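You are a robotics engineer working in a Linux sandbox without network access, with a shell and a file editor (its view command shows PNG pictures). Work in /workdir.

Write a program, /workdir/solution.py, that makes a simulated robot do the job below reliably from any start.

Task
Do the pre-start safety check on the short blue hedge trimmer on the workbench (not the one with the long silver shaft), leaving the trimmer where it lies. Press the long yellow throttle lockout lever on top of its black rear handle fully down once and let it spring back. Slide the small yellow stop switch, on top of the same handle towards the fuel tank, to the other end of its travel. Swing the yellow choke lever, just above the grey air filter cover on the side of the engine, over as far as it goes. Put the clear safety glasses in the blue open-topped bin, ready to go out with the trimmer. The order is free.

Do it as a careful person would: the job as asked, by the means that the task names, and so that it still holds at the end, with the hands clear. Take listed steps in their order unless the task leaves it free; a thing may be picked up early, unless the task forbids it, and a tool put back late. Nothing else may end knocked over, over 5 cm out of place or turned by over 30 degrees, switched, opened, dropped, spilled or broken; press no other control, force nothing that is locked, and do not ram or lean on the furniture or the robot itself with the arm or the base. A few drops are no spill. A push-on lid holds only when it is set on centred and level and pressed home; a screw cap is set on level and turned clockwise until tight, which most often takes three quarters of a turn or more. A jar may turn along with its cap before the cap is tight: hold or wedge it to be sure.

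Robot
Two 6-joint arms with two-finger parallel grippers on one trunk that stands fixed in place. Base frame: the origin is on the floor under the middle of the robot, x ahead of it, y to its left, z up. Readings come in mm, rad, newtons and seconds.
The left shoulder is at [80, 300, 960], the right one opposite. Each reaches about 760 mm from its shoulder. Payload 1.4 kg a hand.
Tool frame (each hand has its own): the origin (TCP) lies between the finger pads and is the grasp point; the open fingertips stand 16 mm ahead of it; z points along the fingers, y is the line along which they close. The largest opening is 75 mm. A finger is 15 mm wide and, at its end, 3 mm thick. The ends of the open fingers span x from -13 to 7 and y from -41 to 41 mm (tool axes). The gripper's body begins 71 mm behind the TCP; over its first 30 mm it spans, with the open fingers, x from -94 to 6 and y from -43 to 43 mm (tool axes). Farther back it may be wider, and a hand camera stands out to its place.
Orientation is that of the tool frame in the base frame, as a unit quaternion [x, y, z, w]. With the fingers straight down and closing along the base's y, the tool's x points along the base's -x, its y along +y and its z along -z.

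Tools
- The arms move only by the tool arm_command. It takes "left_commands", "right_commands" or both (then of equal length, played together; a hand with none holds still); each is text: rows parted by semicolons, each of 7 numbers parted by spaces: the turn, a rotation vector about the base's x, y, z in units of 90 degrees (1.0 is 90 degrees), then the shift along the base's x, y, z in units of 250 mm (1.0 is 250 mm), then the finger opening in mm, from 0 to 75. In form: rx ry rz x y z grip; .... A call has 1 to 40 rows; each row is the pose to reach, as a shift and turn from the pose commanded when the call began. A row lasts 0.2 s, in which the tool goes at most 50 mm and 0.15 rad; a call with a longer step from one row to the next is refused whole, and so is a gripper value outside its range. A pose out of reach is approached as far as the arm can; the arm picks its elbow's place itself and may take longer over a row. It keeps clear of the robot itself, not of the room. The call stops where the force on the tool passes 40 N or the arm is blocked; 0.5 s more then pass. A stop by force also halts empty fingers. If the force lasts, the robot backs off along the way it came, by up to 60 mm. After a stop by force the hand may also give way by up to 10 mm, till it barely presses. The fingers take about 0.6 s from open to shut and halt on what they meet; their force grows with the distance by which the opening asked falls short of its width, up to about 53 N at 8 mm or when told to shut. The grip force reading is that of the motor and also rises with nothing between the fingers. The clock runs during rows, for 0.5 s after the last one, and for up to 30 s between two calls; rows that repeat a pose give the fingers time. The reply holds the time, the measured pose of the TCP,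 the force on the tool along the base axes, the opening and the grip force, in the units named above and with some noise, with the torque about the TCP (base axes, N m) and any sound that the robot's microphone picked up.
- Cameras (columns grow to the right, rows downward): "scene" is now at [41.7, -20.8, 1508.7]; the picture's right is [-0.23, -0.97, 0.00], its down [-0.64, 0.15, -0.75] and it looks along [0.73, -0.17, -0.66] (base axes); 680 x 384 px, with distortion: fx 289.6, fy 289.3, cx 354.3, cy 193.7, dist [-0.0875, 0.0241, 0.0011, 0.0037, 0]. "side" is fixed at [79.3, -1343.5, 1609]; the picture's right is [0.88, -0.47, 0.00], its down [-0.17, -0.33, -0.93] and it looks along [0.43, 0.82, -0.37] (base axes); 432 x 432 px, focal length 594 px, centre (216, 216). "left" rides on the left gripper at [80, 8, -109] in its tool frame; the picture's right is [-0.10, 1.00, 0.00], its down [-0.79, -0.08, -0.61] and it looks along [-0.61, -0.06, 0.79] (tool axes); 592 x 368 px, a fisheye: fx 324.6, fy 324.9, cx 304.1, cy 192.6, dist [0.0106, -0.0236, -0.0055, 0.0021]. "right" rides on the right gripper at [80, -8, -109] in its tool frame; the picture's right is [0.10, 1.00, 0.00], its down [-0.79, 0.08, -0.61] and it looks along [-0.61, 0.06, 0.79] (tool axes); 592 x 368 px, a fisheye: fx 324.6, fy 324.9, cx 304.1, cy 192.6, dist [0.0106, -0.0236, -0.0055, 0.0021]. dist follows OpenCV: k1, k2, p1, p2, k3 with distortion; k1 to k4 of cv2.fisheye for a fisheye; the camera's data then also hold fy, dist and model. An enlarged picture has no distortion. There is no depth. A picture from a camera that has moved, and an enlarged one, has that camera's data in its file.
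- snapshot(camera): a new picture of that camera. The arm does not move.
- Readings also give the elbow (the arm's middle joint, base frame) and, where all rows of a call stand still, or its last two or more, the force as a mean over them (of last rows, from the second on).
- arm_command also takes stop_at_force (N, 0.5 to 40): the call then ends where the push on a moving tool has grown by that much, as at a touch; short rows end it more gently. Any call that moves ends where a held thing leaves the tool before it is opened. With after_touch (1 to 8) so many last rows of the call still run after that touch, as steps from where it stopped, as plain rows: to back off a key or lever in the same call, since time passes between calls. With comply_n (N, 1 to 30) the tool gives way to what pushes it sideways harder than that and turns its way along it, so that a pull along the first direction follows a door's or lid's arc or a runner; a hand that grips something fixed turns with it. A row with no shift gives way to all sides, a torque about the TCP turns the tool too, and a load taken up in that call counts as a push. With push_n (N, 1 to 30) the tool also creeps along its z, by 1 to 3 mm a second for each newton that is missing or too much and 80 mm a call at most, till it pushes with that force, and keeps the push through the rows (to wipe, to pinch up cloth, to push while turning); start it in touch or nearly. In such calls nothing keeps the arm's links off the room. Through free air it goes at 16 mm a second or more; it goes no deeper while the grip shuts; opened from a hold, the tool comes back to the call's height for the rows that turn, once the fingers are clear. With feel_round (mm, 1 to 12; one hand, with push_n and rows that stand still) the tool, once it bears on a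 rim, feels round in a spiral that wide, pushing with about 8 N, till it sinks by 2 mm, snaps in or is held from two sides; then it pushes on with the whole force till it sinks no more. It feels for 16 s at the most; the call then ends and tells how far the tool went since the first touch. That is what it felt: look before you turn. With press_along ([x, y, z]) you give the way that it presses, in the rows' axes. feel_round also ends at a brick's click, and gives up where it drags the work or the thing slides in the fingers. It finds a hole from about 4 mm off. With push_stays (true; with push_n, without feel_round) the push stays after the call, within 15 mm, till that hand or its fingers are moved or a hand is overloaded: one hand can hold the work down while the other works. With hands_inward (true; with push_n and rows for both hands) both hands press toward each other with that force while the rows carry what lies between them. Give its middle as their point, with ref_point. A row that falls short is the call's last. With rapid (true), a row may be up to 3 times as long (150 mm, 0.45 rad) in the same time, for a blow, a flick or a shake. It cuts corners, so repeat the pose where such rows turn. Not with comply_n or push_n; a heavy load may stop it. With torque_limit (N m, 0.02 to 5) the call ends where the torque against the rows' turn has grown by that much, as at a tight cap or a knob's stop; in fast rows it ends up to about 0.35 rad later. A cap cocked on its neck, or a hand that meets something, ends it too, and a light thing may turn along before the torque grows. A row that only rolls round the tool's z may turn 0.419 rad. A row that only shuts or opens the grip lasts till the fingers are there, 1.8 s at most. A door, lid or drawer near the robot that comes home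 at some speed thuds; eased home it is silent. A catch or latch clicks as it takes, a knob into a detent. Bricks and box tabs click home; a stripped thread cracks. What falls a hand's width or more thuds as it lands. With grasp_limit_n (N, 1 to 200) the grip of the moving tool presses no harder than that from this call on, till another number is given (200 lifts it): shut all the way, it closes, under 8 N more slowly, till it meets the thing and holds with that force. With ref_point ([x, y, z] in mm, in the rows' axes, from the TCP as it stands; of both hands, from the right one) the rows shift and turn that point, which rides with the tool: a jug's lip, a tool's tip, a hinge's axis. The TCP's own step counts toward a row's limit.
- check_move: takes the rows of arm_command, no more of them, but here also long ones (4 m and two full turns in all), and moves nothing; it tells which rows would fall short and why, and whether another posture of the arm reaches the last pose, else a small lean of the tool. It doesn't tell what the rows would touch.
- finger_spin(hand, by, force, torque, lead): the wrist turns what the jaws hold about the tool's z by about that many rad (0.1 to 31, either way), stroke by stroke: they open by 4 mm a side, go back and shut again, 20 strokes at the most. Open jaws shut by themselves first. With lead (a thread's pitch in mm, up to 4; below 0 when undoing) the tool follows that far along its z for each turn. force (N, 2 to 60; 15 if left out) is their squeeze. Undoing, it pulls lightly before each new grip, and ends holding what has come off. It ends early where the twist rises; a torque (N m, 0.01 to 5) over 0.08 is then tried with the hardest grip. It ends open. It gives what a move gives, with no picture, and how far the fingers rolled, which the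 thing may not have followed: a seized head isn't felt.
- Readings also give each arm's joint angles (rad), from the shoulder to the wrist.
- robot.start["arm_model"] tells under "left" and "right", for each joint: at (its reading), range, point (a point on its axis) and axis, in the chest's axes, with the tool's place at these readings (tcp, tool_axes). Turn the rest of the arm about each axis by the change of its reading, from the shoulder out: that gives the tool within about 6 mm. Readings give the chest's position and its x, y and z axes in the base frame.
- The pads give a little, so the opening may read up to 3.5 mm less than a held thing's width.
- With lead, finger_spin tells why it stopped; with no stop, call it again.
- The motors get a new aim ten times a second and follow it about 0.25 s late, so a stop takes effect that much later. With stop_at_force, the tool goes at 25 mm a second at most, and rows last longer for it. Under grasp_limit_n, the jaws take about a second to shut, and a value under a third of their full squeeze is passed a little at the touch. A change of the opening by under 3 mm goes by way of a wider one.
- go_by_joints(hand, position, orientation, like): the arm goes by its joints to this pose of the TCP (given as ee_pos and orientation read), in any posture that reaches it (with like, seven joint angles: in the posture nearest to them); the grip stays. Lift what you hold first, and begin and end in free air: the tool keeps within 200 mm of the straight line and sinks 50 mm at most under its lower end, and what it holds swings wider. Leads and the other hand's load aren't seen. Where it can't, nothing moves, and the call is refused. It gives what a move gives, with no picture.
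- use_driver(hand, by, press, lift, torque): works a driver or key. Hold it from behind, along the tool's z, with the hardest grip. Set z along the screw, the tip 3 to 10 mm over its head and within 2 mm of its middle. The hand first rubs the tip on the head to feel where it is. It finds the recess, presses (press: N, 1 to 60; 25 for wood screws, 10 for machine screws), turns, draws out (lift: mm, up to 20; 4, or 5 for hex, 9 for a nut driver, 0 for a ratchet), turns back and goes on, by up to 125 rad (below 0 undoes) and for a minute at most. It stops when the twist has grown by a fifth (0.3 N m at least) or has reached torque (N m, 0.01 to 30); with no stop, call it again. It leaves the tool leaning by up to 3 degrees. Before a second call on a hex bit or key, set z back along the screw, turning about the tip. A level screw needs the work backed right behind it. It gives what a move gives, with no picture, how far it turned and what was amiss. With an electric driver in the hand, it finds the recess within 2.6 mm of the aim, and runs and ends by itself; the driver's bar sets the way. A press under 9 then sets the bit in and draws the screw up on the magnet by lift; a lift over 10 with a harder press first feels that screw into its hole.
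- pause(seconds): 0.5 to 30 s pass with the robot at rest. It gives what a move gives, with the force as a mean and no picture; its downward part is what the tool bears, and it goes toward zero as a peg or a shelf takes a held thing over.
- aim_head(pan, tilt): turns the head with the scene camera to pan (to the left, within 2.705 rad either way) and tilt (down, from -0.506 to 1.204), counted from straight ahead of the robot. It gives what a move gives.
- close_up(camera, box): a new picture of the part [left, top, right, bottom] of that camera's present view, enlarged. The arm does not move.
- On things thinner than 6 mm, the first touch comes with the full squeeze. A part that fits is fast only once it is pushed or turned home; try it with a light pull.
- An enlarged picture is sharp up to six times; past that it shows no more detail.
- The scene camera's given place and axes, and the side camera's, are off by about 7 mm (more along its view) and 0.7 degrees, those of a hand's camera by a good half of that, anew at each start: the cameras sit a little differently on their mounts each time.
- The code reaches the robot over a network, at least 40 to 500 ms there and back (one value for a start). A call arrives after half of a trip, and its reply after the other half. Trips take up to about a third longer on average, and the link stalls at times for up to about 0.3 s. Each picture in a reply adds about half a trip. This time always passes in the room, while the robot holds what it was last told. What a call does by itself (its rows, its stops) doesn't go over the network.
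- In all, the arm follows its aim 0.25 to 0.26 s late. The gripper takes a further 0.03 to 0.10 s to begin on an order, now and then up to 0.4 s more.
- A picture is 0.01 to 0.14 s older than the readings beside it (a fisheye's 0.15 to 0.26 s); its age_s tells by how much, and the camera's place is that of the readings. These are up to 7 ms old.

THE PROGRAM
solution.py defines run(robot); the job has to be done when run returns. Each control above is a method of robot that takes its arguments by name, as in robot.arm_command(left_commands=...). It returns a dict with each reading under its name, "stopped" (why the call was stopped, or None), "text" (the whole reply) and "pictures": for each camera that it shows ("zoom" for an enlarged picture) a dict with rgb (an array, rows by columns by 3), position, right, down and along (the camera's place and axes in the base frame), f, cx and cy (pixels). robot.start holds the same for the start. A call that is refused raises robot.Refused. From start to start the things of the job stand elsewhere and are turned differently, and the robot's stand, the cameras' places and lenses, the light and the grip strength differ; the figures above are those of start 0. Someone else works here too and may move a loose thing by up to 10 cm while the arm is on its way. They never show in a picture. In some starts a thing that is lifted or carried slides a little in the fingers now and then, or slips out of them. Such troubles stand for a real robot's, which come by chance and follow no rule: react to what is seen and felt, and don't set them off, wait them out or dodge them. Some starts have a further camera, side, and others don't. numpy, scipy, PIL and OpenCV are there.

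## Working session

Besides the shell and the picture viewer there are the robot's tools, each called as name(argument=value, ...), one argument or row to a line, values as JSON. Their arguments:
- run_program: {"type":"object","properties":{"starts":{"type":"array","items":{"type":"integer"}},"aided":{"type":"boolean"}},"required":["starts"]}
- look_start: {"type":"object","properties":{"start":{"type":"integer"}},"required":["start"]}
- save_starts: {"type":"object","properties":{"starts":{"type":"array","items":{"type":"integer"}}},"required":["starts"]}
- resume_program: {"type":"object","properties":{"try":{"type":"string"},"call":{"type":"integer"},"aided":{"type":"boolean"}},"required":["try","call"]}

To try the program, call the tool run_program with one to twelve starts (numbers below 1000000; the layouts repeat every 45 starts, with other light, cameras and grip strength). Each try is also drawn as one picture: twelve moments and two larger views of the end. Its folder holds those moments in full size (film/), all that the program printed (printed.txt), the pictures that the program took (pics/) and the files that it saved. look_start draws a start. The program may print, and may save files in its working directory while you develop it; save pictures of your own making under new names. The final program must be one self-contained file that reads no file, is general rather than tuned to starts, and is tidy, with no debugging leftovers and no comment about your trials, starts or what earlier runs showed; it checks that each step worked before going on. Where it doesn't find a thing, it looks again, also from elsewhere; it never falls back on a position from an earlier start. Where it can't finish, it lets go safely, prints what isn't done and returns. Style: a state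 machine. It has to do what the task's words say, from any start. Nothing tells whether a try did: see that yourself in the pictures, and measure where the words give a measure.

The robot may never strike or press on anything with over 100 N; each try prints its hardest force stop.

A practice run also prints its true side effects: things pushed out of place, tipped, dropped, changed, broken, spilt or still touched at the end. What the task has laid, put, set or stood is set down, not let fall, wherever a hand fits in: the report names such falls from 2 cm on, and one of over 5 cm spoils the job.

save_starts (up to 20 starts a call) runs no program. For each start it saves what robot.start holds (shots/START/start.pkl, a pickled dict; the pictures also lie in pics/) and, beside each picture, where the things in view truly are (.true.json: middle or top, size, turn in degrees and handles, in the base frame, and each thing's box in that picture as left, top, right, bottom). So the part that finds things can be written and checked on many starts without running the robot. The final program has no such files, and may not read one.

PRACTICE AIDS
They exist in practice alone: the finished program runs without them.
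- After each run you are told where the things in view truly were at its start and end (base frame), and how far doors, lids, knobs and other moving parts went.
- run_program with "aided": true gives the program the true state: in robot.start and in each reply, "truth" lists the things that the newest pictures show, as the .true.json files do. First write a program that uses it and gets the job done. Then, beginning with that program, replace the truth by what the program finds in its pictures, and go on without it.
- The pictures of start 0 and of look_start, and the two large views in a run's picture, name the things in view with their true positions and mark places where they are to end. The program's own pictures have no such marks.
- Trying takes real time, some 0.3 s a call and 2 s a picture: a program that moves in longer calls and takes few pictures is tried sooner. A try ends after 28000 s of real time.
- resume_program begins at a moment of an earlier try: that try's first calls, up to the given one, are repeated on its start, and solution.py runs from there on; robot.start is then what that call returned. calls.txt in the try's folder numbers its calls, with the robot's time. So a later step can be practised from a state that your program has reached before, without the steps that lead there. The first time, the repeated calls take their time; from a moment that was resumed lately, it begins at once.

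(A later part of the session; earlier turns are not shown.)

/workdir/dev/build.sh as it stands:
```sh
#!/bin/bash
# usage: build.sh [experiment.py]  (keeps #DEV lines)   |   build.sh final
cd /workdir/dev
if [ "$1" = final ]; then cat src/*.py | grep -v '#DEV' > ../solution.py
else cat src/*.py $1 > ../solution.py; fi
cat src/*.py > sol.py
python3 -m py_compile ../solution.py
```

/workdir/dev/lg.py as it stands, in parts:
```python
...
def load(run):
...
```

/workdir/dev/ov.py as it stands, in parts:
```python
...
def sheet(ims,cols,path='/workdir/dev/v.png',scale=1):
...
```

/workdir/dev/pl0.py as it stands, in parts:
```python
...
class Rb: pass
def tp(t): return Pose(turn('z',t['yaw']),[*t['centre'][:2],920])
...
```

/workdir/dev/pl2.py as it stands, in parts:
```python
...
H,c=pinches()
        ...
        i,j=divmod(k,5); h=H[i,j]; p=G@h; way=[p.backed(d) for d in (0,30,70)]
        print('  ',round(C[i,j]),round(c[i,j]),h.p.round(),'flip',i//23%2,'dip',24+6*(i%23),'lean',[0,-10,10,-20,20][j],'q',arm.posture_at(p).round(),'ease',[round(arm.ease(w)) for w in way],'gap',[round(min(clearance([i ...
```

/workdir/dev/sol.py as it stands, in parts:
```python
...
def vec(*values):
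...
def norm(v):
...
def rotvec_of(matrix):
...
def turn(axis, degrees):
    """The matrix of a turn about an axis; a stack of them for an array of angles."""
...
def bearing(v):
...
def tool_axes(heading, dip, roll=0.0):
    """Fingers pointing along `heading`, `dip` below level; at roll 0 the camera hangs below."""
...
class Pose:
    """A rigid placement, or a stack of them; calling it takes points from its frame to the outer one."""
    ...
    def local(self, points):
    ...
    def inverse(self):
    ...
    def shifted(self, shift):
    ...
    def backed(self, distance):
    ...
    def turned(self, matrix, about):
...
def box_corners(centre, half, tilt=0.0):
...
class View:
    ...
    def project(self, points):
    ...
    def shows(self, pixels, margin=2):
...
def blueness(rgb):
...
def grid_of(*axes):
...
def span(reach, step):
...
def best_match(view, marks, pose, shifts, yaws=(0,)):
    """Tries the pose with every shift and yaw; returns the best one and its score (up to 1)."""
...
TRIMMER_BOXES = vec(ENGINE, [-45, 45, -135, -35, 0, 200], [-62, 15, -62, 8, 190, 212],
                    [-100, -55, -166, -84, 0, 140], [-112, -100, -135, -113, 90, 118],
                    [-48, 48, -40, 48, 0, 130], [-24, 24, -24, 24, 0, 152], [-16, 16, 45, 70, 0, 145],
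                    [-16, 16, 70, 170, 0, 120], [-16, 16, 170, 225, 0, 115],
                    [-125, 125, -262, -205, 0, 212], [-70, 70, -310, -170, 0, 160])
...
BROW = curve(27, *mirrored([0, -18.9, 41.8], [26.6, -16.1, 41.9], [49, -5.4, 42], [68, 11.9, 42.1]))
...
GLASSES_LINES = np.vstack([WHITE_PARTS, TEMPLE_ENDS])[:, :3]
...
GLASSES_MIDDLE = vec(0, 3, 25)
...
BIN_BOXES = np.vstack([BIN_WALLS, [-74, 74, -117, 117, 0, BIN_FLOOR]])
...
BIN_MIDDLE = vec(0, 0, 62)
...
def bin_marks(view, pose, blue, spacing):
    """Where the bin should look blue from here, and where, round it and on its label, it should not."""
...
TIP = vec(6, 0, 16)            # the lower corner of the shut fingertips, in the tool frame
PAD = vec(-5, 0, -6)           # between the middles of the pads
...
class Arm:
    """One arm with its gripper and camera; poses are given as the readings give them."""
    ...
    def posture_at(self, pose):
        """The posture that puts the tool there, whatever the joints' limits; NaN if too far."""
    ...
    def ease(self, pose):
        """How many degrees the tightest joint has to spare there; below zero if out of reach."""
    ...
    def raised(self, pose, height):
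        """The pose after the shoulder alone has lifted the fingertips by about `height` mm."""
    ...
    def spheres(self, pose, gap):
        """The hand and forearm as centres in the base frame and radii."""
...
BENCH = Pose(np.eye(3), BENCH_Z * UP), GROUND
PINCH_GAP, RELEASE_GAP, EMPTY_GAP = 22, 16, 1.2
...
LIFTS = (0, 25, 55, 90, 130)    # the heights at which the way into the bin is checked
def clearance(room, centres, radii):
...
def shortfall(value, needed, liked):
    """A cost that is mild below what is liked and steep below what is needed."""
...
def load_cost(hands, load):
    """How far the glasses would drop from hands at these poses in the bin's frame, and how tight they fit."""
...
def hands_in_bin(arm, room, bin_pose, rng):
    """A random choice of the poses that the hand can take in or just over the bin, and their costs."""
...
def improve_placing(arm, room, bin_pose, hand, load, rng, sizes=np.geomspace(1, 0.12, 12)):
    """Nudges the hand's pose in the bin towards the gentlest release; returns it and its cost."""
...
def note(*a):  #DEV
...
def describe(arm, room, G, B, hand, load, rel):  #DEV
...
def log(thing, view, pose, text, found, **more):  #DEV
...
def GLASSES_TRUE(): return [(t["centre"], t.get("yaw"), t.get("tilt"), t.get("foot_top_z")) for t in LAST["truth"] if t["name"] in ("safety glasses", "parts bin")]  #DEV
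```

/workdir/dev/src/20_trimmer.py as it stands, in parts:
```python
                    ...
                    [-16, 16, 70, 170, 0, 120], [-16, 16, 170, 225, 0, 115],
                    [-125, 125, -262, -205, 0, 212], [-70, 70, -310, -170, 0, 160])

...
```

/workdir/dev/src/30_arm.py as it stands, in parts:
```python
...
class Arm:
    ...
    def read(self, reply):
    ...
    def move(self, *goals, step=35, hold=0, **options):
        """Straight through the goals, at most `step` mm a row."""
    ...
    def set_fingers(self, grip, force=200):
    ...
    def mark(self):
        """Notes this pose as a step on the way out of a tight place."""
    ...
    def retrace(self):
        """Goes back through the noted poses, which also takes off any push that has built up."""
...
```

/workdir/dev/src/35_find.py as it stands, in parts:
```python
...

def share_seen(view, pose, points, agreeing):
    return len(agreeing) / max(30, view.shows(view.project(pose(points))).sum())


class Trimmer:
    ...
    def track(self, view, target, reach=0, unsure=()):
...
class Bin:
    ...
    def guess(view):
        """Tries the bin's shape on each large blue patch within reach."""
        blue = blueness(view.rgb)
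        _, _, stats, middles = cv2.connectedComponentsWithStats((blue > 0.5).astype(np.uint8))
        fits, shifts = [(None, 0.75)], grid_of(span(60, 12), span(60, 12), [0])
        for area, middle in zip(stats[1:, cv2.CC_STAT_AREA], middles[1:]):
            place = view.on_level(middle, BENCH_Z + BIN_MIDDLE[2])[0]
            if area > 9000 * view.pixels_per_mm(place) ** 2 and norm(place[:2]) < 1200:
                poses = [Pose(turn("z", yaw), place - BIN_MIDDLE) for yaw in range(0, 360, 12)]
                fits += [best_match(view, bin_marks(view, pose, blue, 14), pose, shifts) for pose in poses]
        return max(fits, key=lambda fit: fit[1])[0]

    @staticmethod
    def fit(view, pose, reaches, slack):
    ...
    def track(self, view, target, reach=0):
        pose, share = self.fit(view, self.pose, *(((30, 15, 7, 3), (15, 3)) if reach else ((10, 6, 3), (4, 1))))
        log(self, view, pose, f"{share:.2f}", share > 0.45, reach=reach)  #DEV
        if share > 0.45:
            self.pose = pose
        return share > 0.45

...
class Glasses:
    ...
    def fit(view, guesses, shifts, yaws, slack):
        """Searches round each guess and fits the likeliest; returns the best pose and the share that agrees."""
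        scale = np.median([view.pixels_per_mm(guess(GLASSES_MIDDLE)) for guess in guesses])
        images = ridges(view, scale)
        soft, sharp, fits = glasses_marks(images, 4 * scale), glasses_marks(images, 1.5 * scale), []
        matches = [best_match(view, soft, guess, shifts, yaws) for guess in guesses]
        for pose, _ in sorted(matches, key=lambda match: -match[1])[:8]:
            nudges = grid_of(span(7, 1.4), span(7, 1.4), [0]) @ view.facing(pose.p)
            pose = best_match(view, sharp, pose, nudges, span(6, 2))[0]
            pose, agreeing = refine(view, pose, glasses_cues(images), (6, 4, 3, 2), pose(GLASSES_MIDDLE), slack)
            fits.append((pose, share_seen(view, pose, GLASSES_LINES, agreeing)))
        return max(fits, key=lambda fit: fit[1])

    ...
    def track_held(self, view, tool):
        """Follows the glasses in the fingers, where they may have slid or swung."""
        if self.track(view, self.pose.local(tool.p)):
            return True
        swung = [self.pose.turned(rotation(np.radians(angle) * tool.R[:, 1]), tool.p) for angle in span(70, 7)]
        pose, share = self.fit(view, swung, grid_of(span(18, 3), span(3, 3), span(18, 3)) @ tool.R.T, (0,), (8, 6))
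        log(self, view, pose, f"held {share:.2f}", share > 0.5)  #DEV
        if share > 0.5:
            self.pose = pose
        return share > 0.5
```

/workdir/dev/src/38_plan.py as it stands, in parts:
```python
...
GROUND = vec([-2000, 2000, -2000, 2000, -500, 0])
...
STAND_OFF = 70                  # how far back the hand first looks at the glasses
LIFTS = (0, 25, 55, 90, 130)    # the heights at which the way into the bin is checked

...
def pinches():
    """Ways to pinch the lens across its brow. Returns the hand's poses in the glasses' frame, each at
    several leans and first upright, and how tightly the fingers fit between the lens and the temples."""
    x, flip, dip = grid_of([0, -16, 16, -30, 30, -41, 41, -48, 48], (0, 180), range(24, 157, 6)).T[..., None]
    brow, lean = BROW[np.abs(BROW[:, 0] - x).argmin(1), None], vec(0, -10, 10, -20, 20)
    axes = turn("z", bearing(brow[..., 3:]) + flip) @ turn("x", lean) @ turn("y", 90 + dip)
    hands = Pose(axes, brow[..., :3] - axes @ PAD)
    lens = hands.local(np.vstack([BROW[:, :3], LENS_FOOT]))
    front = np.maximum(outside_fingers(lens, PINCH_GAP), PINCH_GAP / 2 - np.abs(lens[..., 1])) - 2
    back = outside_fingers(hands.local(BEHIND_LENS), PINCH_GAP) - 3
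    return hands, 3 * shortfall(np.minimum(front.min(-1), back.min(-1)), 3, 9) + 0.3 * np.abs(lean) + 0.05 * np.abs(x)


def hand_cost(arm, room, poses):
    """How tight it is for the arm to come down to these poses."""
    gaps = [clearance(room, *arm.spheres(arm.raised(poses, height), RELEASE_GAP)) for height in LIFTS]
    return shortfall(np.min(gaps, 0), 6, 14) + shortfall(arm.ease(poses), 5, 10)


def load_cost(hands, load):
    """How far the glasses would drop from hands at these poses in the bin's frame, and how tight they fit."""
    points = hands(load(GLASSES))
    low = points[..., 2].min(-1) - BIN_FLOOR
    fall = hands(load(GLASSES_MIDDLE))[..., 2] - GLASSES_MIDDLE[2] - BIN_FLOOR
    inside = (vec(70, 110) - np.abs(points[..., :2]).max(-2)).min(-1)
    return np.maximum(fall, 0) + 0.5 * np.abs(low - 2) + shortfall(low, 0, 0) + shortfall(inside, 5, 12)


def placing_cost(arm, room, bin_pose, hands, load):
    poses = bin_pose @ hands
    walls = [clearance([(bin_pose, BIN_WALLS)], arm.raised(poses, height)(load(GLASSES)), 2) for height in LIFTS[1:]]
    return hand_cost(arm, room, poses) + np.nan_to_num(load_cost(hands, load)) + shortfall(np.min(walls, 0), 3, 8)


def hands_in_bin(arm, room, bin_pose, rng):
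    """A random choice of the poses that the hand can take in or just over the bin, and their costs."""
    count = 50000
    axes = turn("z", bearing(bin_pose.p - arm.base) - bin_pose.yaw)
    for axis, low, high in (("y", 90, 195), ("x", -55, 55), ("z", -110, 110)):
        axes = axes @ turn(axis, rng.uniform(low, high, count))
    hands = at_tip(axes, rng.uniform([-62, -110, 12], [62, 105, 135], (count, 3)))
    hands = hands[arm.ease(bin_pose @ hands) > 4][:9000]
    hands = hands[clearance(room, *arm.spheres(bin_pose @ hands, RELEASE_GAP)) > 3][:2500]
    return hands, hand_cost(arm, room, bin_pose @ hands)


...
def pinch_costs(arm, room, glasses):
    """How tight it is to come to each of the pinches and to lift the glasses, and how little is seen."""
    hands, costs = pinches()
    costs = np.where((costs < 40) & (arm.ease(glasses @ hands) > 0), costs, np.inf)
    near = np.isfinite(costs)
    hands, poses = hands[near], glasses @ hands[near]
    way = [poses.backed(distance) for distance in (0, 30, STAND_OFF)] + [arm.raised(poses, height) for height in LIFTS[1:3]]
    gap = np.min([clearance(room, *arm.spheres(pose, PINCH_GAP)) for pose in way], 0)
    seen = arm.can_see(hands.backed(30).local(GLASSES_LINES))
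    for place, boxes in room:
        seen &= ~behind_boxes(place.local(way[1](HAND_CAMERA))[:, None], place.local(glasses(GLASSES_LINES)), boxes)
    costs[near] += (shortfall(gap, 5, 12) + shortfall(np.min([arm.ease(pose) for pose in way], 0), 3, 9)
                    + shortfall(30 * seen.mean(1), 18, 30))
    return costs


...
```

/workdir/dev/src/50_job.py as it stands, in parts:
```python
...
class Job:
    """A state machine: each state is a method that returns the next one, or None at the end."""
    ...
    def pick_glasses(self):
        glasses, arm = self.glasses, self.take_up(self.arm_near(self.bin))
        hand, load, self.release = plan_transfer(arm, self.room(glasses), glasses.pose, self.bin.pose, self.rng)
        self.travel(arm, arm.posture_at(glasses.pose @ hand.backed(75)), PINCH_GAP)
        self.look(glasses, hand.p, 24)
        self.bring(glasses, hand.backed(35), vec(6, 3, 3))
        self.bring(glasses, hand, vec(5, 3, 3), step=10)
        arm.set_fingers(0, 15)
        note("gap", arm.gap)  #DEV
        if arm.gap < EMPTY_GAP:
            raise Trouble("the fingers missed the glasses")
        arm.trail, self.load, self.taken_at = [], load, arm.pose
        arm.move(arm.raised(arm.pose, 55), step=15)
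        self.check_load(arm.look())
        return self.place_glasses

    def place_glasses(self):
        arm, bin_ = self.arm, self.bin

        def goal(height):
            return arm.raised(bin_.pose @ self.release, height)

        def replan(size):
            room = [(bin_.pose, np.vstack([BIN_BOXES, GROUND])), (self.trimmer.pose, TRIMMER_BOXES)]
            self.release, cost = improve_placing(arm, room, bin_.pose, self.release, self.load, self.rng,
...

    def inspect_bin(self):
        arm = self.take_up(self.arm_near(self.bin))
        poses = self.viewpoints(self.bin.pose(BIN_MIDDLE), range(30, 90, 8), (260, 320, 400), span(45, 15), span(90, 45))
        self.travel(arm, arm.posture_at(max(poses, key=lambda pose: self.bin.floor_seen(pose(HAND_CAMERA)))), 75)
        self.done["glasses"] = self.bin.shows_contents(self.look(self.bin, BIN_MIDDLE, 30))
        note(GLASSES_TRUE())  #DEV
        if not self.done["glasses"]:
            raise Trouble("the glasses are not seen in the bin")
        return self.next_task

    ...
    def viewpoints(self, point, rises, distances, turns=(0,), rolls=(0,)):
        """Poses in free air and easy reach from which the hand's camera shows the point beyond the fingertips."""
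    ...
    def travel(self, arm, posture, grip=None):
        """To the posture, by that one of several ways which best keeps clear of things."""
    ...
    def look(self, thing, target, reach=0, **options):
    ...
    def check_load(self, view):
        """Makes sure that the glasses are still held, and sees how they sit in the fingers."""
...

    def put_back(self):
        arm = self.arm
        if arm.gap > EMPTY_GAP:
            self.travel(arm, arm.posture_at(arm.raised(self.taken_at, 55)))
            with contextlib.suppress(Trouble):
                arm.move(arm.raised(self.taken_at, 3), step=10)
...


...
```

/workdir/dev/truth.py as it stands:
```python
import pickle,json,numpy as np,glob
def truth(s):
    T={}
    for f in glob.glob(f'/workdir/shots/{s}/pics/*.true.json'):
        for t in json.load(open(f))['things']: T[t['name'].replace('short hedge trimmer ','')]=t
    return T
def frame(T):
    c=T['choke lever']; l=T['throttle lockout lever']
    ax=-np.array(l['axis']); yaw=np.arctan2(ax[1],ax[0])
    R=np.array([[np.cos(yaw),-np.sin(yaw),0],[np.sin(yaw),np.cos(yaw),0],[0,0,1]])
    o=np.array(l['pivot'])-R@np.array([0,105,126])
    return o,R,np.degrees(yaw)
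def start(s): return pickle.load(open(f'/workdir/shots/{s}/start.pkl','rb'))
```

```bash
cd /workdir/dev; cat > hb.py <<'E'
from lg import *
import truth as tr
from pl0 import tp
def wire(im,v,P,b,k,col):
    C=box_corners(b.reshape(3,2).mean(1),np.diff(b.reshape(3,2))[:,0]/2)
    for a in range(8):
        for bit in (1,2,4):
            if not a&bit:
                q=v.project(P(np.linspace(C[a],C[a|bit],12)))*k; cv2.polylines(im,[q.astype(np.int32)],False,col,1)
LOOP=vec([-30,-232,55],[-70,-232,62],[-92,-232,90],[-95,-232,135],[-80,-232,175],[-45,-232,196],[0,-232,198],[45,-232,196],[80,-232,175],[95,-232,135])
if __name__=='__main__':
  ims=[]
  for run,i in (('027_start7',4),('027_start7',5),('027_start15',11),('027_start23',4),('027_start44',4),('027_start7',0),('027_start38',4),('027_start44',0),('027_start23',0)):
    s=int(run[9:]); T=tr.truth(s); o,R,yaw=tr.frame(T); d=load(run)[i]; v=d['v']
    P=d['P']@tp(T['safety glasses']).inverse()@Pose(R,o) if d['name']=='glasses' else d['P']
    im=v.rgb.astype(np.uint8).copy()
    for b in TRIMMER_BOXES[-2:]: wire(im,v,P,b,1,(0,255,0))
    for q in v.project(P(LOOP)): cv2.circle(im,tuple(q.astype(int).tolist()),3,(255,0,0),-1)
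    im=im[::-1,::-1] if v.fisheye else im
    ims.append(cv2.resize(im,(560,348)))
  sheet(ims,3)
E
python3 hb.py
```

```text
(1044, 1680, 3)
```

View /workdir/dev/v.png

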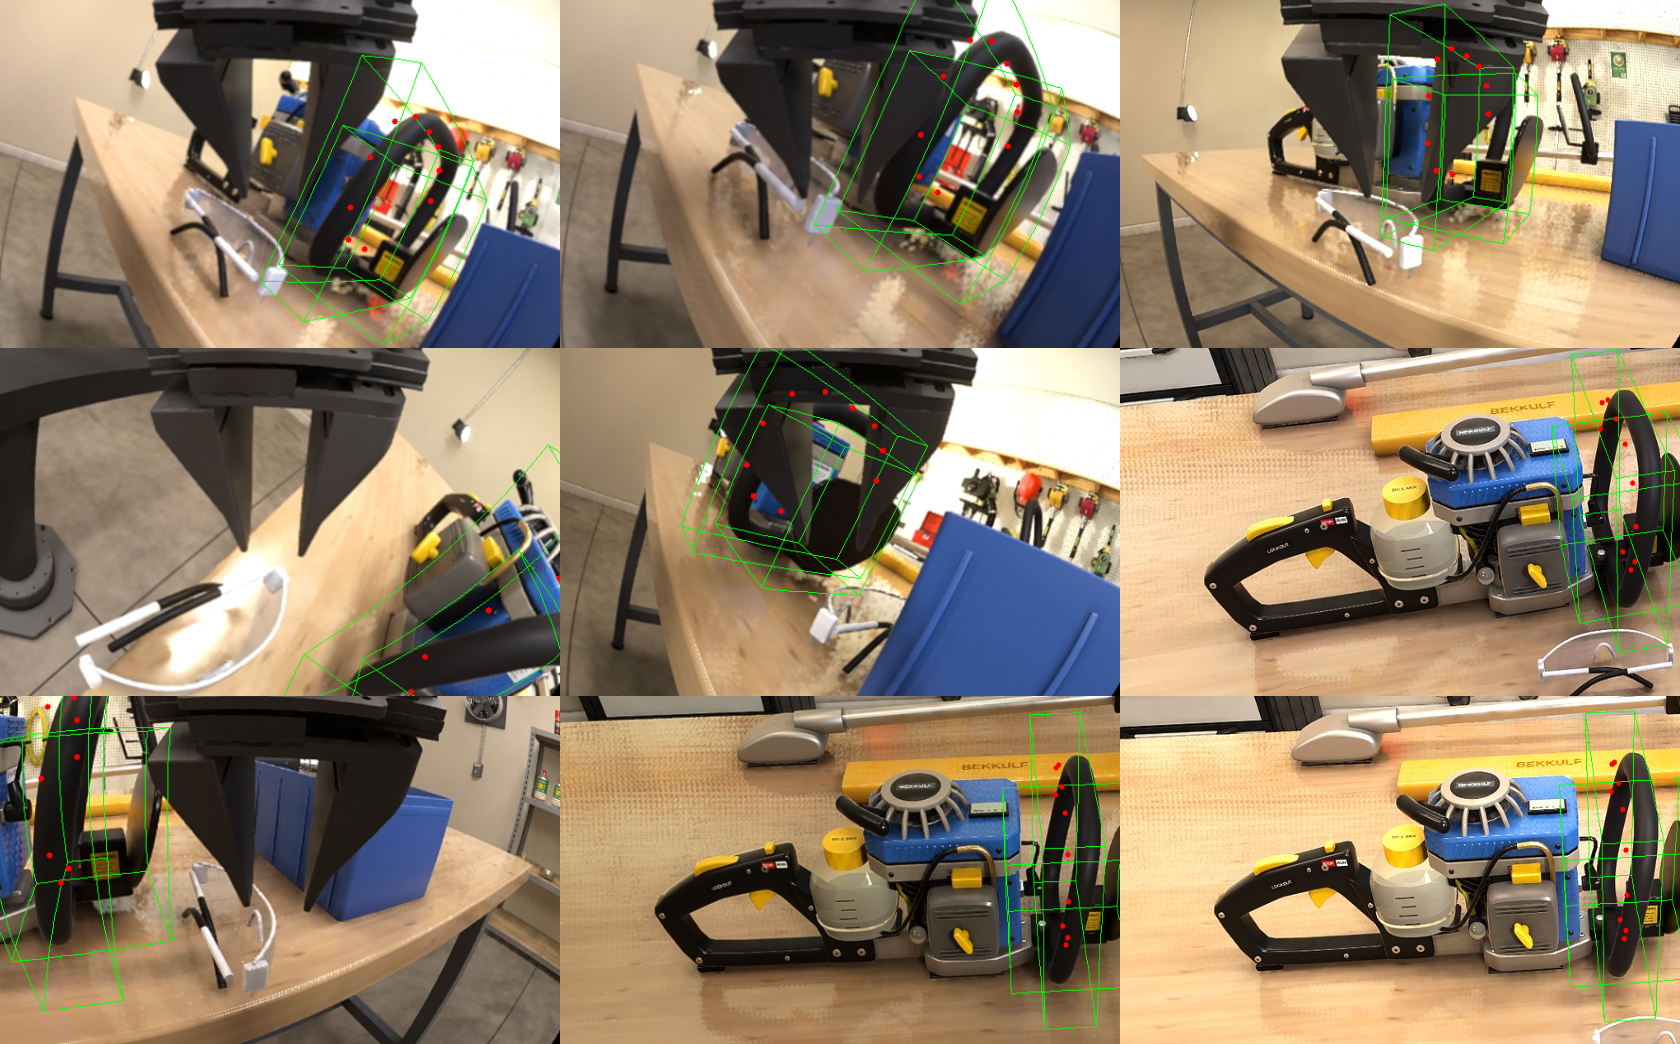

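```bash
cd /workdir/dev; python3 - <<'E'
def sub(path,a,b,n=1):
    s=open(path).read(); assert s.count(a)>=1,(path,a); open(path,'w').write(s.replace(a,b,n))
sub('src/20_trimmer.py','''[-125, 125, -262, -205, 0, 212], [-70, 70, -310, -170, 0, 160])''','''[-112, 114, -255, -205, 0, 120], [-112, 114, -272, -226, 120, 211],
                    [-70, 70, -310, -170, 0, 160])''')
sub('src/38_plan.py','range(24, 157, 6)','range(30, 109, 6)')
sub('pl2.py',"i//23%2,'dip',24+6*(i%23)","i//14%2,'dip',30+6*(i%14)")
E
./build.sh; python3 pl2.py 7 | head -4; python3 pl1.py | sed 's/  */ /g; s/ q=\[[^]]*\] ->/ ->/' | cut -c1-150
```

```text
7 82 11
   19 13 [-38. -13.  35.] flip 0 dip 36 lean -10 q [  8.  34.  80.  21. -35. -42.] ease [50, 49, 47] gap [10, 7, 49] seen 0.84
   21 13 [-41. -13.  35.] flip 0 dip 54 lean -20 q [ 14.  36.  70.  35. -13. -47.] ease [48, 47, 43] gap [16, 9, 74] seen 0.68
   22 16 [-49.  -7.  34.] flip 0 dip 42 lean -10 q [ 10.  32.  80.  24. -24. -36.] ease [58, 58, 54] gap [20, 8, 76] seen 0.78
0 plan 1304 109 9 [9] x=-18 dip=48 fwd=-5 lean=0 -> fall=-1 low=2 tilt=10 clear=17 q=[-26, 54, 40, 41, 1, -13]
1 plan 778 51 22 [12] x=39 dip=48 fwd=-15 lean=0 -> fall=9 low=0 tilt=21 clear=13 q=[-6, 43, 50, 54, 4, 37]
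2 plan 1237 37 11 [11] x=-49 dip=54 fwd=-23 lean=0 -> fall=-1 low=2 tilt=8 clear=15 q=[-22, 43, 56, 53, -31, -53]
3 plan 1731 69 5 [5] x=1 dip=60 fwd=3 lean=0 -> fall=-0 low=2 tilt=8 clear=15 q=[0, 14, 96, 41, 6, 26]
4 plan 805 89 29 [9] x=18 dip=48 fwd=-5 lean=0 -> fall=15 low=1 tilt=32 clear=7 q=[-4, 52, 32, 71, 18, 85]
5 plan 799 142 15 [11] x=25 dip=84 fwd=19 lean=10 -> fall=3 low=0 tilt=27 clear=16 q=[-27, 55, 31, 68, -6, -101]
6 plan 613 118 34 [12] x=-46 dip=66 fwd=34 lean=10 -> fall=16 low=2 tilt=27 clear=6 q=[-13, 42, 55, 40, -17, 9]
7 plan 1141 11 20 [19] x=-38 dip=36 fwd=-8 lean=10 -> fall=1 low=1 tilt=9 clear=14 q=[-22, 38, 71, 28, -37, -44]
8 plan 675 80 21 [11] x=-39 dip=48 fwd=-15 lean=0 -> fall=9 low=1 tilt=19 clear=12 q=[-7, 51, 34, 66, -18, -57]
9 plan 1198 84 6 [6] x=0 dip=48 fwd=6 lean=0 -> fall=-0 low=2 tilt=10 clear=14 q=[-12, 50, 46, 41, 3, -11]
10 plan 1339 59 5 [5] x=-0 dip=48 fwd=6 lean=0 -> fall=0 low=2 tilt=7 clear=15 q=[-10, 58, 32, 46, -9, 0]
11 plan 1680 70 15 [15] x=-15 dip=72 fwd=14 lean=20 -> fall=-0 low=2 tilt=7 clear=14 q=[-13, 46, 44, 75, -9, -6]
12 plan 1160 67 8 [8] x=-18 dip=48 fwd=17 lean=0 -> fall=0 low=2 tilt=7 clear=14 q=[-15, 39, 63, 43, 28, 44]
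13 plan 857 65 30 [15] x=23 dip=90 fwd=-20 lean=20 -> fall=9 low=1 tilt=34 clear=6 q=[-6, 37, 65, 46, 9, 91]
14 plan 1682 135 6 [6] x=-17 dip=60 fwd=16 lean=0 -> fall=-0 low=2 tilt=8 clear=15 q=[-26, 37, 62, 56, -11, -7]
15 plan 696 88 24 [16] x=37 dip=78 fwd=27 lean=20 -> fall=6 low=1 tilt=38 clear=14 q=[-73, 57, 32, 56, 5, -89]
16 plan 1625 100 10 [10] x=27 dip=66 fwd=22 lean=10 -> fall=-1 low=2 tilt=10 clear=15 q=[-16, 51, 36, 71, 12, 1]
17 plan 1636 54 11 [11] x=-49 dip=54 fwd=-23 lean=0 -> fall=-0 low=2 tilt=7 clear=16 q=[-11, 13, 100, 31, 17, 11]
18 plan 993 54 9 [9] x=-1 dip=42 fwd=7 lean=0 -> fall=-0 low=2 tilt=11 clear=17 q=[20, 53, 41, 48, 33, 50]
19 plan 1195 100 20 [18] x=40 dip=54 fwd=28 lean=20 -> fall=2 low=1 tilt=22 clear=14 q=[-15, 49, 41, 70, -28, -90]
20 plan 1021 123 14 [10] x=-27 dip=66 fwd=22 lean=0 -> fall=3 low=0 tilt=26 clear=17 q=[-27, 54, 33, 67, 9, 80]
21 plan 1626 135 9 [9] x=-16 dip=66 fwd=15 lean=10 -> fall=-0 low=2 tilt=9 clear=14 q=[-30, 43, 51, 65, 7, 42]
22 plan 1438 108 13 [12] x=28 dip=54 fwd=23 lean=10 -> fall=-1 low=2 tilt=11 clear=14 q=[-31, 43, 53, 74, -34, -89]
23 plan 189 60 74 [16] x=39 dip=66 fwd=28 lean=20 -> fall=46 low=16 tilt=49 clear=6 q=[-7, 59, 32, 19, 14, -19]
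24 plan 272 115 66 [9] x=-47 dip=66 fwd=34 lean=0 -> fall=45 low=15 tilt=50 clear=6 q=[-21, 60, 30, 19, -18, 16]
25 plan 729 110 27 [10] x=25 dip=78 fwd=21 lean=10 -> fall=11 low=0 tilt=21 clear=7 q=[-9, 50, 37, 61, -1, -22]
26 plan 1479 73 7 [7] x=0 dip=48 fwd=6 lean=0 -> fall=-0 low=2 tilt=8 clear=18 q=[-20, 27, 83, 29, -5, -19]
27 plan 1664 130 10 [9] x=25 dip=78 fwd=21 lean=10 -> fall=-0 low=1 tilt=10 clear=15 q=[-11, 43, 50, 74, 9, -7]
28 plan 296 81 59 [16] x=45 dip=78 fwd=33 lean=20 -> fall=35 low=8 tilt=53 clear=6 q=[-9, 58, 31, 28, 20, 2]
29 plan 806 93 28 [13] x=35 dip=78 fwd=27 lean=20 -> fall=10 low=0 tilt=21 clear=7 q=[-2, 51, 34, 65, -3, -33]
30 plan 732 68 41 [13] x=38 dip=72 fwd=28 lean=20 -> fall=24 low=1 tilt=39 clear=8 q=[-1, 56, 32, 39, 11, -22]
31 plan 228 119 58 [10] x=48 dip=54 fwd=33 lean=0 -> fall=39 low=10 tilt=51 clear=6 q=[-5, 61, 32, 16, 25, -38]
32 plan 578 93 31 [16] x=38 dip=36 fwd=-8 lean=0 -> fall=14 low=1 tilt=26 clear=12 q=[-2, 50, 39, 51, -2, 28]
33 plan 830 94 21 [11] x=29 dip=48 fwd=-10 lean=0 -> fall=8 low=1 tilt=18 clear=10 q=[-6, 37, 59, 55, -16, 0]
34 plan 1470 122 11 [11] x=-49 dip=48 fwd=-20 lean=0 -> fall=-0 low=2 tilt=9 clear=15 q=[-17, 36, 71, 46, 42, 44]
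35 plan 935 91 14 [10] x=-15 dip=72 fwd=14 lean=0 -> fall=2 low=-0 tilt=25 clear=14 q=[-12, 54, 33, 71, 13, 93]
36 plan 725 22 41 [12] x=-48 dip=42 fwd=-16 lean=0 -> fall=29 low=0 tilt=69 clear=15 q=[10, 55, 50, 11, 50, -56]
37 plan 1117 100 8 [7] x=-27 dip=66 fwd=22 lean=0 -> fall=0 low=1 tilt=15 clear=14 q=[-6, 47, 44, 67, -7, 21]
38 plan 1053 74 19 [11] x=-49 dip=54 fwd=-23 lean=0 -> fall=7 low=1 tilt=15 clear=14 q=[-6, 20, 84, 49, 12, -3]
39 plan 849 75 27 [13] x=36 dip=72 fwd=28 lean=20 -> fall=10 low=1 tilt=16 clear=9 q=[-7, 50, 36, 64, -18, -38]
40 plan 1496 25 17 [17] x=-17 dip=60 fwd=16 lean=20 -> fall=-0 low=2 tilt=7 clear=15 q=[-7, 42, 54, 65, -25, -36]
41 plan 940 120 21 [11] x=-39 dip=48 fwd=-15 lean=0 -> fall=9 low=0 tilt=17 clear=14 q=[-1, 39, 54, 71, 25, 36]
42 plan 1663 114 7 [7] x=-17 dip=60 fwd=16 lean=0 -> fall=-0 low=2 tilt=11 clear=14 q=[-25, 30, 73, 51, -9, 4]
43 plan 887 99 17 [16] x=-40 dip=48 fwd=-15 lean=10 -> fall=0 low=2 tilt=15 clear=14 q=[-19, 58, 33, 46, -32, -46]
44 plan 301 12 81 [21] x=47 dip=48 fwd=-20 lean=20 -> fall=50 low=13 tilt=60 clear=6 q=[-10, 52, 34, 46, -6, 84]
```

```bash
cd /workdir/dev; cat > pl3.py <<'E'
from pl0 import tr,Rb,tp,time,sys
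from sol import *
import sol
np.set_printoptions(linewidth=200,suppress=True)
def hand_cost(arm, room, poses):
    gaps = [clearance(room, *arm.spheres(arm.raised(poses, height), RELEASE_GAP)) for height in LIFTS]
    return shortfall(np.min(gaps, 0), 2, 8) + shortfall(arm.ease(poses), 4, 6)
sol.hand_cost=hand_cost
def P_(x,flip,dip):
    b=BROW[np.abs(BROW[:,0]-x).argmin()]; R=tool_axes(bearing(b[3:])+flip,dip); return Pose(R,b[:3]-R@PAD)
for s in map(int,sys.argv[1:]):
    T=tr.truth(s); r=Rb(); r.start=tr.start(s); o,R,yaw=tr.frame(T); P=Pose(R,o); G=tp(T['safety glasses']); B=tp(T['parts bin']); arm=Arm(r,'right')
    room=[BENCH,(P,TRIMMER_BOXES),(B,BIN_BOXES)]; rng=np.random.default_rng(0); hands,tight=hands_in_bin(arm,room,B,rng); print(s,len(tight))
    for x in (-48,48,-54):
      for flip in (0,180):
        out=[]
        for dip in (36,54,72,90,108):
            load=P_(x,flip,dip).inverse(); c=tight+load_cost(hands,load)
            best=min((improve_placing(arm,room,B,hands[i],load,rng,np.geomspace(1,.1,20)) for i in np.argsort(c)[:2]),key=lambda a:a[1])
            rel=best[0]; out.append(f"{dip}:{best[1]:.0f}/f{rel(load(GLASSES_MIDDLE))[2]-28:.0f}/z{rel(TIP)[2]:.0f}/r{arm.posture_at(B@rel)[5]:.0f}")
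        print('  ',x,flip,*out)
E
time python3 pl3.py 23 24 28 31 44
```

```text
23 189
   -48 0 36:52/f46/z112/r-85 54:101/f68/z87/r-15 72:74/f57/z117/r-99 90:125/f90/z84/r-12 108:135/f99/z91/r-14
   -48 180 36:49/f39/z94/r55 54:39/f33/z94/r51 72:38/f33/z95/r31 90:40/f35/z94/r25 108:40/f36/z91/r20
   48 0 36:55/f40/z92/r-31 54:37/f31/z88/r-31 72:34/f30/z87/r-17 90:37/f33/z90/r-12 108:39/f34/z87/r-11
   48 180 36:52/f46/z110/r87 54:61/f51/z117/r97 72:130/f93/z91/r-12 90:141/f103/z89/r-16 108:149/f104/z95/r19
   -54 0 36:67/f46/z85/r-32 54:57/f48/z117/r-105 72:68/f54/z118/r-103 90:88/f64/z123/r-83 108:140/f101/z89/r-11
   -54 180 36:47/f38/z99/r59 54:33/f29/z92/r53 72:36/f33/z96/r33 90:37/f34/z95/r23 108:39/f38/z99/r30
24 272
   -48 0 36:48/f44/z108/r-87 54:55/f47/z111/r-90 72:67/f52/z111/r-88 90:77/f57/z111/r-88 108:96/f69/z117/r-82
   -48 180 36:50/f36/z87/r25 54:32/f29/z88/r30 72:35/f30/z88/r12 90:39/f33/z84/r5 108:40/f37/z90/r18
   48 0 36:54/f37/z85/r-19 54:34/f28/z82/r-20 72:34/f30/z87/r-14 90:39/f34/z87/r-13 108:39/f34/z84/r-8
   48 180 36:48/f43/z109/r90 54:56/f47/z109/r89 72:70/f54/z112/r91 90:84/f62/z121/r86 108:100/f71/z121/r80
   -54 0 36:45/f41/z109/r-89 54:50/f44/z110/r-95 72:63/f50/z114/r-91 90:75/f56/z113/r-87 108:94/f68/z116/r-81
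   -54 180 36:46/f34/z87/r24 54:35/f30/z92/r22 72:33/f29/z89/r10 90:35/f31/z89/r10 108:36/f32/z87/r14
28 296
   -48 0 36:47/f41/z103/r-86 54:54/f47/z111/r-97 72:67/f51/z109/r-79 90:81/f61/z117/r-97 108:97/f70/z119/r-85
   -48 180 36:44/f33/z79/r26 54:26/f22/z75/r29 72:31/f30/z87/r18 90:35/f31/z84/r10 108:36/f32/z81/r11
   48 0 36:52/f37/z85/r-13 54:36/f29/z78/r-5 72:31/f27/z80/r-2 90:45/f40/z101/r-60 108:34/f30/z79/r-9
   48 180 36:44/f40/z104/r95 54:50/f44/z108/r99 72:60/f47/z106/r99 90:79/f58/z114/r89 108:95/f67/z118/r84
   -54 0 36:41/f38/z102/r-83 54:49/f43/z109/r-95 72:64/f50/z108/r-89 90:74/f56/z112/r-83 108:94/f68/z117/r-87
   -54 180 36:44/f34/z90/r32 54:25/f21/z76/r25 72:29/f28/z87/r16 90:32/f28/z84/r3 108:32/f31/z86/r8
31 228
   -48 0 36:49/f45/z110/r-97 54:60/f50/z114/r-103 72:71/f55/z114/r-103 90:86/f64/z122/r-97 108:101/f73/z125/r-85
   -48 180 36:66/f45/z90/r4 54:50/f42/z106/r52 72:47/f38/z104/r44 90:42/f37/z93/r12 108:38/f35/z87/r12
   48 0 36:50/f38/z94/r-40 54:28/f24/z80/r-35 72:36/f32/z91/r-16 90:40/f36/z94/r-13 108:40/f37/z91/r-9
   48 180 36:56/f49/z115/r100 54:62/f52/z117/r85 72:75/f58/z121/r86 90:90/f66/z120/r85 108:105/f74/z125/r76
   -54 0 36:49/f45/z114/r-98 54:56/f48/z114/r-97 72:68/f53/z114/r-101 90:86/f65/z129/r-94 108:92/f72/z151/r-109
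   -54 180 36:56/f43/z103/r51 54:39/f33/z98/r48 72:43/f36/z96/r16 90:40/f35/z92/r7 108:37/f33/z89/r9
44 301
   -48 0 36:42/f38/z101/r-86 54:47/f42/z104/r-93 72:57/f45/z103/r-98 90:72/f54/z107/r-94 108:87/f63/z109/r-91
   -48 180 36:29/f22/z76/r44 54:29/f25/z80/r17 72:26/f22/z69/r-2 90:28/f23/z67/r-7 108:30/f27/z71/r-6
   48 0 36:46/f33/z80/r-25 54:27/f23/z77/r-27 72:29/f28/z83/r-19 90:31/f30/z82/r-7 108:33/f32/z82/r-7
   48 180 36:44/f41/z104/r98 54:50/f42/z101/r82 72:60/f47/z106/r81 90:73/f53/z105/r80 108:95/f66/z112/r73
   -54 0 36:41/f39/z106/r-87 54:45/f40/z104/r-99 72:55/f45/z108/r-98 90:67/f50/z102/r-94 108:49/f38/z106/r-106
   -54 180 36:27/f21/z78/r47 54:25/f21/z73/r10 72:26/f23/z72/r-3 90:26/f22/z70/r-6 108:28/f24/z72/r-5
real	1m54.683s
user	1m54.240s
sys	0m0.313s
```

```bash
cd /workdir/dev; cat > dr.py <<'E'
from lg import *
import glob
np.set_printoptions(linewidth=200,suppress=True)
res={}
for run in ['025_start2','025_start5']+[p.split('/')[-1] for p in glob.glob('../runs/027_*')]:
    try: L=load(run)
    except Exception as e: continue
    head={}; prev={}
    for i,d in enumerate(L):
        n=d['name']
        if not d['found']: continue
        if not d['T']: head[n]=d['P']; prev.pop(n,None); continue
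        if n=='glasses' and d['gap']<10: continue
        if n in prev:
            a=prev[n]; T0,T1,P0,P1=a['T'],d['T'],a['P'],d['P']
            tip=T1(TIP); actual=P1.local(tip); plain=P0.local(tip)
            D=P0.turned(head[n].R@P0.R.T,T0(TIP)); corr=D.local(tip)
            dist=norm(T1.p-T0.p); ang=np.degrees(norm(rotvec_of(T1.R@T0.R.T))); de=np.degrees(rotvec_of(P0.R@head[n].R.T))
            if dist>20:
                res.setdefault(n,[]).append((dist,norm(actual-plain),norm(actual-corr)))
                if n=='bin': print(run,i,round(dist),round(ang),de.round(),(actual-plain).round(),(actual-corr).round())
        prev[n]=d
for n,r in res.items():
    r=np.array(r)
    for lo,hi in ((20,60),(60,120),(120,500)):
        m=(r[:,0]>=lo)&(r[:,0]<hi)
        if m.any(): print(n,lo,hi,m.sum(),np.median(r[m,1:],0).round(1),r[m,1:].mean(0).round(1))
E
python3 dr.py
```

```text
027_start38 11 68 8 [ 0. -1. -2.] [1. 0. 1.] [2. 1. 0.]
027_start38 12 40 6 [ 0. -1. -2.] [ 0. -0.  1.] [0. 0. 1.]
027_start38 14 137 64 [ 1. -1. -2.] [ 9.  3. -6.] [ 9.  1. -5.]
027_start15 19 40 4 [-0. -2.  2.] [-5. -8. -6.] [-5. -6. -6.]
027_start15 21 42 5 [ 1. -2.  3.] [-2. -0. -0.] [-2.  1. -0.]
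027_start15 23 161 164 [ 1. -2.  2.] [-9.  6. 15.] [-11.  -3.  15.]
027_start7 15 72 8 [-3.  4. -0.] [ 4. -3. -3.] [ 5.  4. -1.]
027_start7 17 56 9 [-3.  4. -0.] [ -3. -10.  -4.] [-3. -5. -4.]
027_start7 18 37 8 [-2.  4. -0.] [ 1. -1. -1.] [ 2.  2. -1.]
027_start7 19 221 79 [-1.  4.  0.] [-11.   7.  14.] [-17.  -6.   7.]
027_start23 23 118 9 [ 2.  3. -1.] [ 4. -6.  1.] [ -1. -11.   3.]
027_start23 25 47 5 [ 4.  2. -1.] [ 3. -0. -1.] [-0. -1.  0.]
027_start23 26 47 3 [ 4.  2. -1.] [ 4. -0.  2.] [ 0. -1.  3.]
027_start23 27 106 16 [ 4.  1. -1.] [-6.  3.  3.] [-3.  4. -2.]
glasses 20 60 13 [2.7 1.6] [2.3 2.3]
glasses 60 120 1 [6.1 1.2] [6.1 1.2]
bin 20 60 7 [3.1 2.6] [5.  3.8]
bin 60 120 4 [6.7 5.9] [5.7 6.4]
bin 120 500 3 [18.5 18.4] [16.2 15.9]
trimmer 20 60 20 [3.  2.1] [3.3 2.2]
trimmer 60 120 16 [5.1 3.6] [5.9 4.3]
trimmer 120 500 14 [9.9 7.2] [12.8  8.8]
```

```bash
cd /workdir/dev; python3 - <<'E'
def sub(path,a,b,n=1):
    s=open(path).read(); assert s.count(a)>=1,(path,a); open(path,'w').write(s.replace(a,b,n))
sub('src/38_plan.py','LIFTS = (0, 25, 55, 90, 130)    # the heights','LIFTS = (12, 30, 55, 90, 130)   # the heights')
sub('src/38_plan.py','''    """How tight it is for the arm to come down to these poses."""
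    gaps = [clearance(room, *arm.spheres(arm.raised(poses, height), RELEASE_GAP)) for height in LIFTS]
    return shortfall(np.min(gaps, 0), 6, 14) + shortfall(arm.ease(poses), 5, 10)''','''    """How tight it is for the arm to come down to these poses; only at the end may it come close."""
    gaps = [clearance(room, *arm.spheres(arm.raised(poses, height), RELEASE_GAP)) for height in (0, *LIFTS)]
    return shortfall(gaps[0], 1, 3) + shortfall(np.min(gaps[1:], 0), 8, 16) + shortfall(arm.ease(poses), 5, 8)''')
sub('src/38_plan.py','return np.maximum(fall, 0) + 0.5 * np.abs(low - 2)','return np.maximum(fall, 0) + np.maximum(fall - 30, 0) + 0.5 * np.abs(low - 2)')
sub('src/38_plan.py','2) for height in LIFTS[1:]]','2) for height in LIFTS]')
sub('src/38_plan.py','RELEASE_GAP)) > 3][:2500]','RELEASE_GAP)) > 1][:2500]')
sub('src/38_plan.py','for height in LIFTS[1:3]]','for height in (25, 55)]')
sub('src/35_find.py','''def share_seen(view, pose, points, agreeing):
    return len(agreeing) / max(30, view.shows(view.project(pose(points))).sum())''','''def share_seen(view, pose, points, agreeing, least=30):
    return len(agreeing) / max(least, view.shows(view.project(pose(points))).sum())''')
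sub('src/35_find.py','''            fits.append((pose, share_seen(view, pose, GLASSES_LINES, agreeing)))
''','''            fits.append((pose, share_seen(view, pose, GLASSES_LINES, agreeing, 55)))
''')
sub('src/35_find.py','''        log(self, view, pose, f"held {share:.2f}", share > 0.5)  #DEV
        if share > 0.5:
            self.pose = pose
        return share > 0.5''','''        log(self, view, pose, f"held {share:.2f}", share > 0.6)  #DEV
        if share > 0.6:
            self.pose = pose
        return share > 0.6''')
sub('src/50_job.py','glasses.pose @ hand.backed(75)','glasses.pose @ hand.backed(STAND_OFF)')
sub('src/50_job.py','hand.backed(35), vec(6, 3, 3)','hand.backed(32), vec(6, 3, 3)')
s=open('src/50_job.py').read()
a=s.index('    def place_glasses(self):'); b=s.index('    def inspect_bin(self):')
s=s[:a]+'''    def carry_glasses(self):
        """Takes the glasses to where the hand has a good view of the bin, and makes sure where that stands."""
        arm = self.arm
        hover = arm.posture_at(self.over_bin(160))
        postures = arm.posture_at(self.viewpoints(self.bin.pose(BIN_MIDDLE), range(20, 70, 8), (260, 300, 340, 400),
                                                  span(30, 15), span(90, 30)))
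        self.travel(arm, postures[norm(postures - hover).argmin()])
        self.check_load(self.look(self.bin, BIN_MIDDLE, 110))
        self.aim_release(0.7)
        return self.place_glasses

    def place_glasses(self):
        arm = self.arm
        self.travel(arm, arm.posture_at(self.over_bin(150)))
        for height in (150, 90, 45):
            arm.move(self.over_bin(height), step=15)
            arm.mark()
            view = arm.look()
            self.check_load(view)
            if self.bin.track(view, BIN_MIDDLE):
                self.aim_release(0.2)
        arm.move(self.over_bin(-5), step=8)
        note("release", (self.release.p - self.bin.pose.local(arm.pose.p)).round(1), arm.gap, arm.force); self.bin.track(arm.look(), BIN_MIDDLE); note(GLASSES_TRUE())  #DEV
        arm.set_fingers(RELEASE_GAP)
        self.load, self.glasses.pose = None, None
        arm.retrace()
        return self.inspect_bin

'''+s[b:]
s=s.replace('''        self.check_load(arm.look())
        return self.place_glasses''','''        self.check_load(arm.look())
        return self.carry_glasses''')
s=s.replace('''    def put_back(self):''','''    def over_bin(self, height):
        return self.arm.raised(self.bin.pose @ self.release, height)

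    def aim_release(self, freedom):
        """Adapts the release to where the bin has just been seen and to how the glasses sit.

        The bin looks tilted by as much as the hand is; the hand's way to it is not."""
        arm, seen = self.arm, self.bin.pose @ self.release
        upright = turn("z", self.sighted[self.bin].yaw) @ self.bin.pose.R.T
        self.bin.pose = self.bin.pose.shifted(seen.turned(upright, arm.pose.p).p - seen.p)
        room = [(self.bin.pose, np.vstack([BIN_BOXES, GROUND])), (self.trimmer.pose, TRIMMER_BOXES)]
        self.release, cost = improve_placing(arm, room, self.bin.pose, self.release, self.load, self.rng,
                                             np.geomspace(freedom, 0.1, 10))
        note("replan", round(cost), describe(arm, room, None, self.bin.pose, self.load.inverse(), self.load, self.release))  #DEV

    def put_back(self):''')
open('src/50_job.py','w').write(s)
sub('src/35_find.py','''        pose, share = self.fit(view, self.pose, *(((30, 15, 7, 3), (15, 3)) if reach else ((10, 6, 3), (4, 1))))
''','''        fits = [self.fit(view, self.pose, (12, 6, 3), (6, 1.5))]
        if reach:
            guess = self.match(view, [self.pose.turned(turn("z", yaw), self.pose.p) for yaw in span(24, 8)], reach)[0]
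            fits += [self.fit(view, pose, (30, 15, 7, 3), (15, 3)) for pose in (self.pose, guess)]
        pose, share = max(fits, key=lambda fit: fit[1])
''')
sub('src/35_find.py','''        blue = blueness(view.rgb)
        _, _, stats, middles = cv2.connectedComponentsWithStats((blue > 0.5).astype(np.uint8))
        fits, shifts = [(None, 0.75)], grid_of(span(60, 12), span(60, 12), [0])
''','''        _, _, stats, middles = cv2.connectedComponentsWithStats((blueness(view.rgb) > 0.5).astype(np.uint8))
        fits = [(None, 0.75)]
''')
sub('src/35_find.py','''                poses = [Pose(turn("z", yaw), place - BIN_MIDDLE) for yaw in range(0, 360, 12)]
                fits += [best_match(view, bin_marks(view, pose, blue, 14), pose, shifts) for pose in poses]
        return max(fits, key=lambda fit: fit[1])[0]
''','''                fits.append(Bin.match(view, [Pose(turn("z", yaw), place - BIN_MIDDLE) for yaw in range(0, 360, 12)], 60))
        return max(fits, key=lambda fit: fit[1])[0]

    @staticmethod
    def match(view, poses, reach):
        blue, shifts = blueness(view.rgb), grid_of(span(reach, 12), span(reach, 12), [0])
        return max((best_match(view, bin_marks(view, pose, blue, 14), pose, shifts) for pose in poses),
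                   key=lambda fit: fit[1])
''')
E
cat xc.py; cat > xg.py <<'E'
Job.TASKS = {"glasses": "glasses"}
_init = Job.__init__
def __init__(self, robot):
    _init(self, robot); self.tries.update(lever=9, switch=9, choke=9); self.done["lever"] = True
Job.__init__ = __init__
E
./build.sh xg.py; python3 pl1.py 23 24 28 30 31 36 44 4 6 2| sed 's/  */ /g; s/ q=\[[^]]*\] ->/ ->/' | cut -c1-150
```

```text
def run(robot):
    job = Job(robot); job.tries.update(glasses=9, lever=9, switch=9, choke=3)
    state = job.stow
    while state:
        try: state = state()
        except (Trouble, robot.Refused) as trouble: state = job.state_after(trouble)
        if job.trimmer.states["choke"] > 0.72 and state == job.next_task: break
    view = job.head.zoom(job.trimmer.pose([0, -60, 100]), 340); job.trimmer.track(view, vec(0, -60, 100)); job.trimmer.state_of(view, "choke")
23 plan 255 60 72 [16] x=39 dip=66 fwd=28 lean=20 -> fall=38 low=10 tilt=46 clear=2 q=[-9, 62, 28, 23, 7, -16]
2.4
24 plan 357 115 55 [18] x=45 dip=72 fwd=34 lean=20 -> fall=31 low=2 tilt=51 clear=2 q=[-16, 61, 30, 22, 17, -9]
2.4
28 plan 385 81 55 [17] x=43 dip=78 fwd=26 lean=20 -> fall=32 low=1 tilt=69 clear=2 q=[-13, 56, 30, 37, -2, -13]
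2.4
30 plan 870 68 37 [15] x=39 dip=66 fwd=28 lean=20 -> fall=20 low=2 tilt=33 clear=3 q=[0, 57, 30, 41, 8, -25]
2.5
31 plan 288 119 56 [16] x=46 dip=66 fwd=34 lean=10 -> fall=32 low=1 tilt=51 clear=2 q=[-6, 62, 29, 20, 24, -21]
2.4
36 plan 852 22 39 [12] x=-48 dip=42 fwd=-16 lean=0 -> fall=27 low=1 tilt=74 clear=7 q=[11, 56, 55, -3, 56, -62]
2.3
44 plan 389 12 82 [21] x=47 dip=48 fwd=-20 lean=20 -> fall=42 low=7 tilt=58 clear=1 q=[-6, 53, 30, 50, 3, 91]
2.3
4 plan 923 89 29 [13] x=29 dip=48 fwd=-10 lean=10 -> fall=14 low=1 tilt=27 clear=11 q=[-5, 52, 30, 75, 15, 73]
2.6
6 plan 738 118 32 [13] x=24 dip=84 fwd=19 lean=20 -> fall=17 low=0 tilt=33 clear=8 q=[-13, 54, 29, 62, -16, -58]
2.6
2 plan 1425 37 11 [11] x=-49 dip=48 fwd=-20 lean=0 -> fall=-0 low=2 tilt=8 clear=17 q=[-22, 42, 60, 46, -34, -51]
2.6
```

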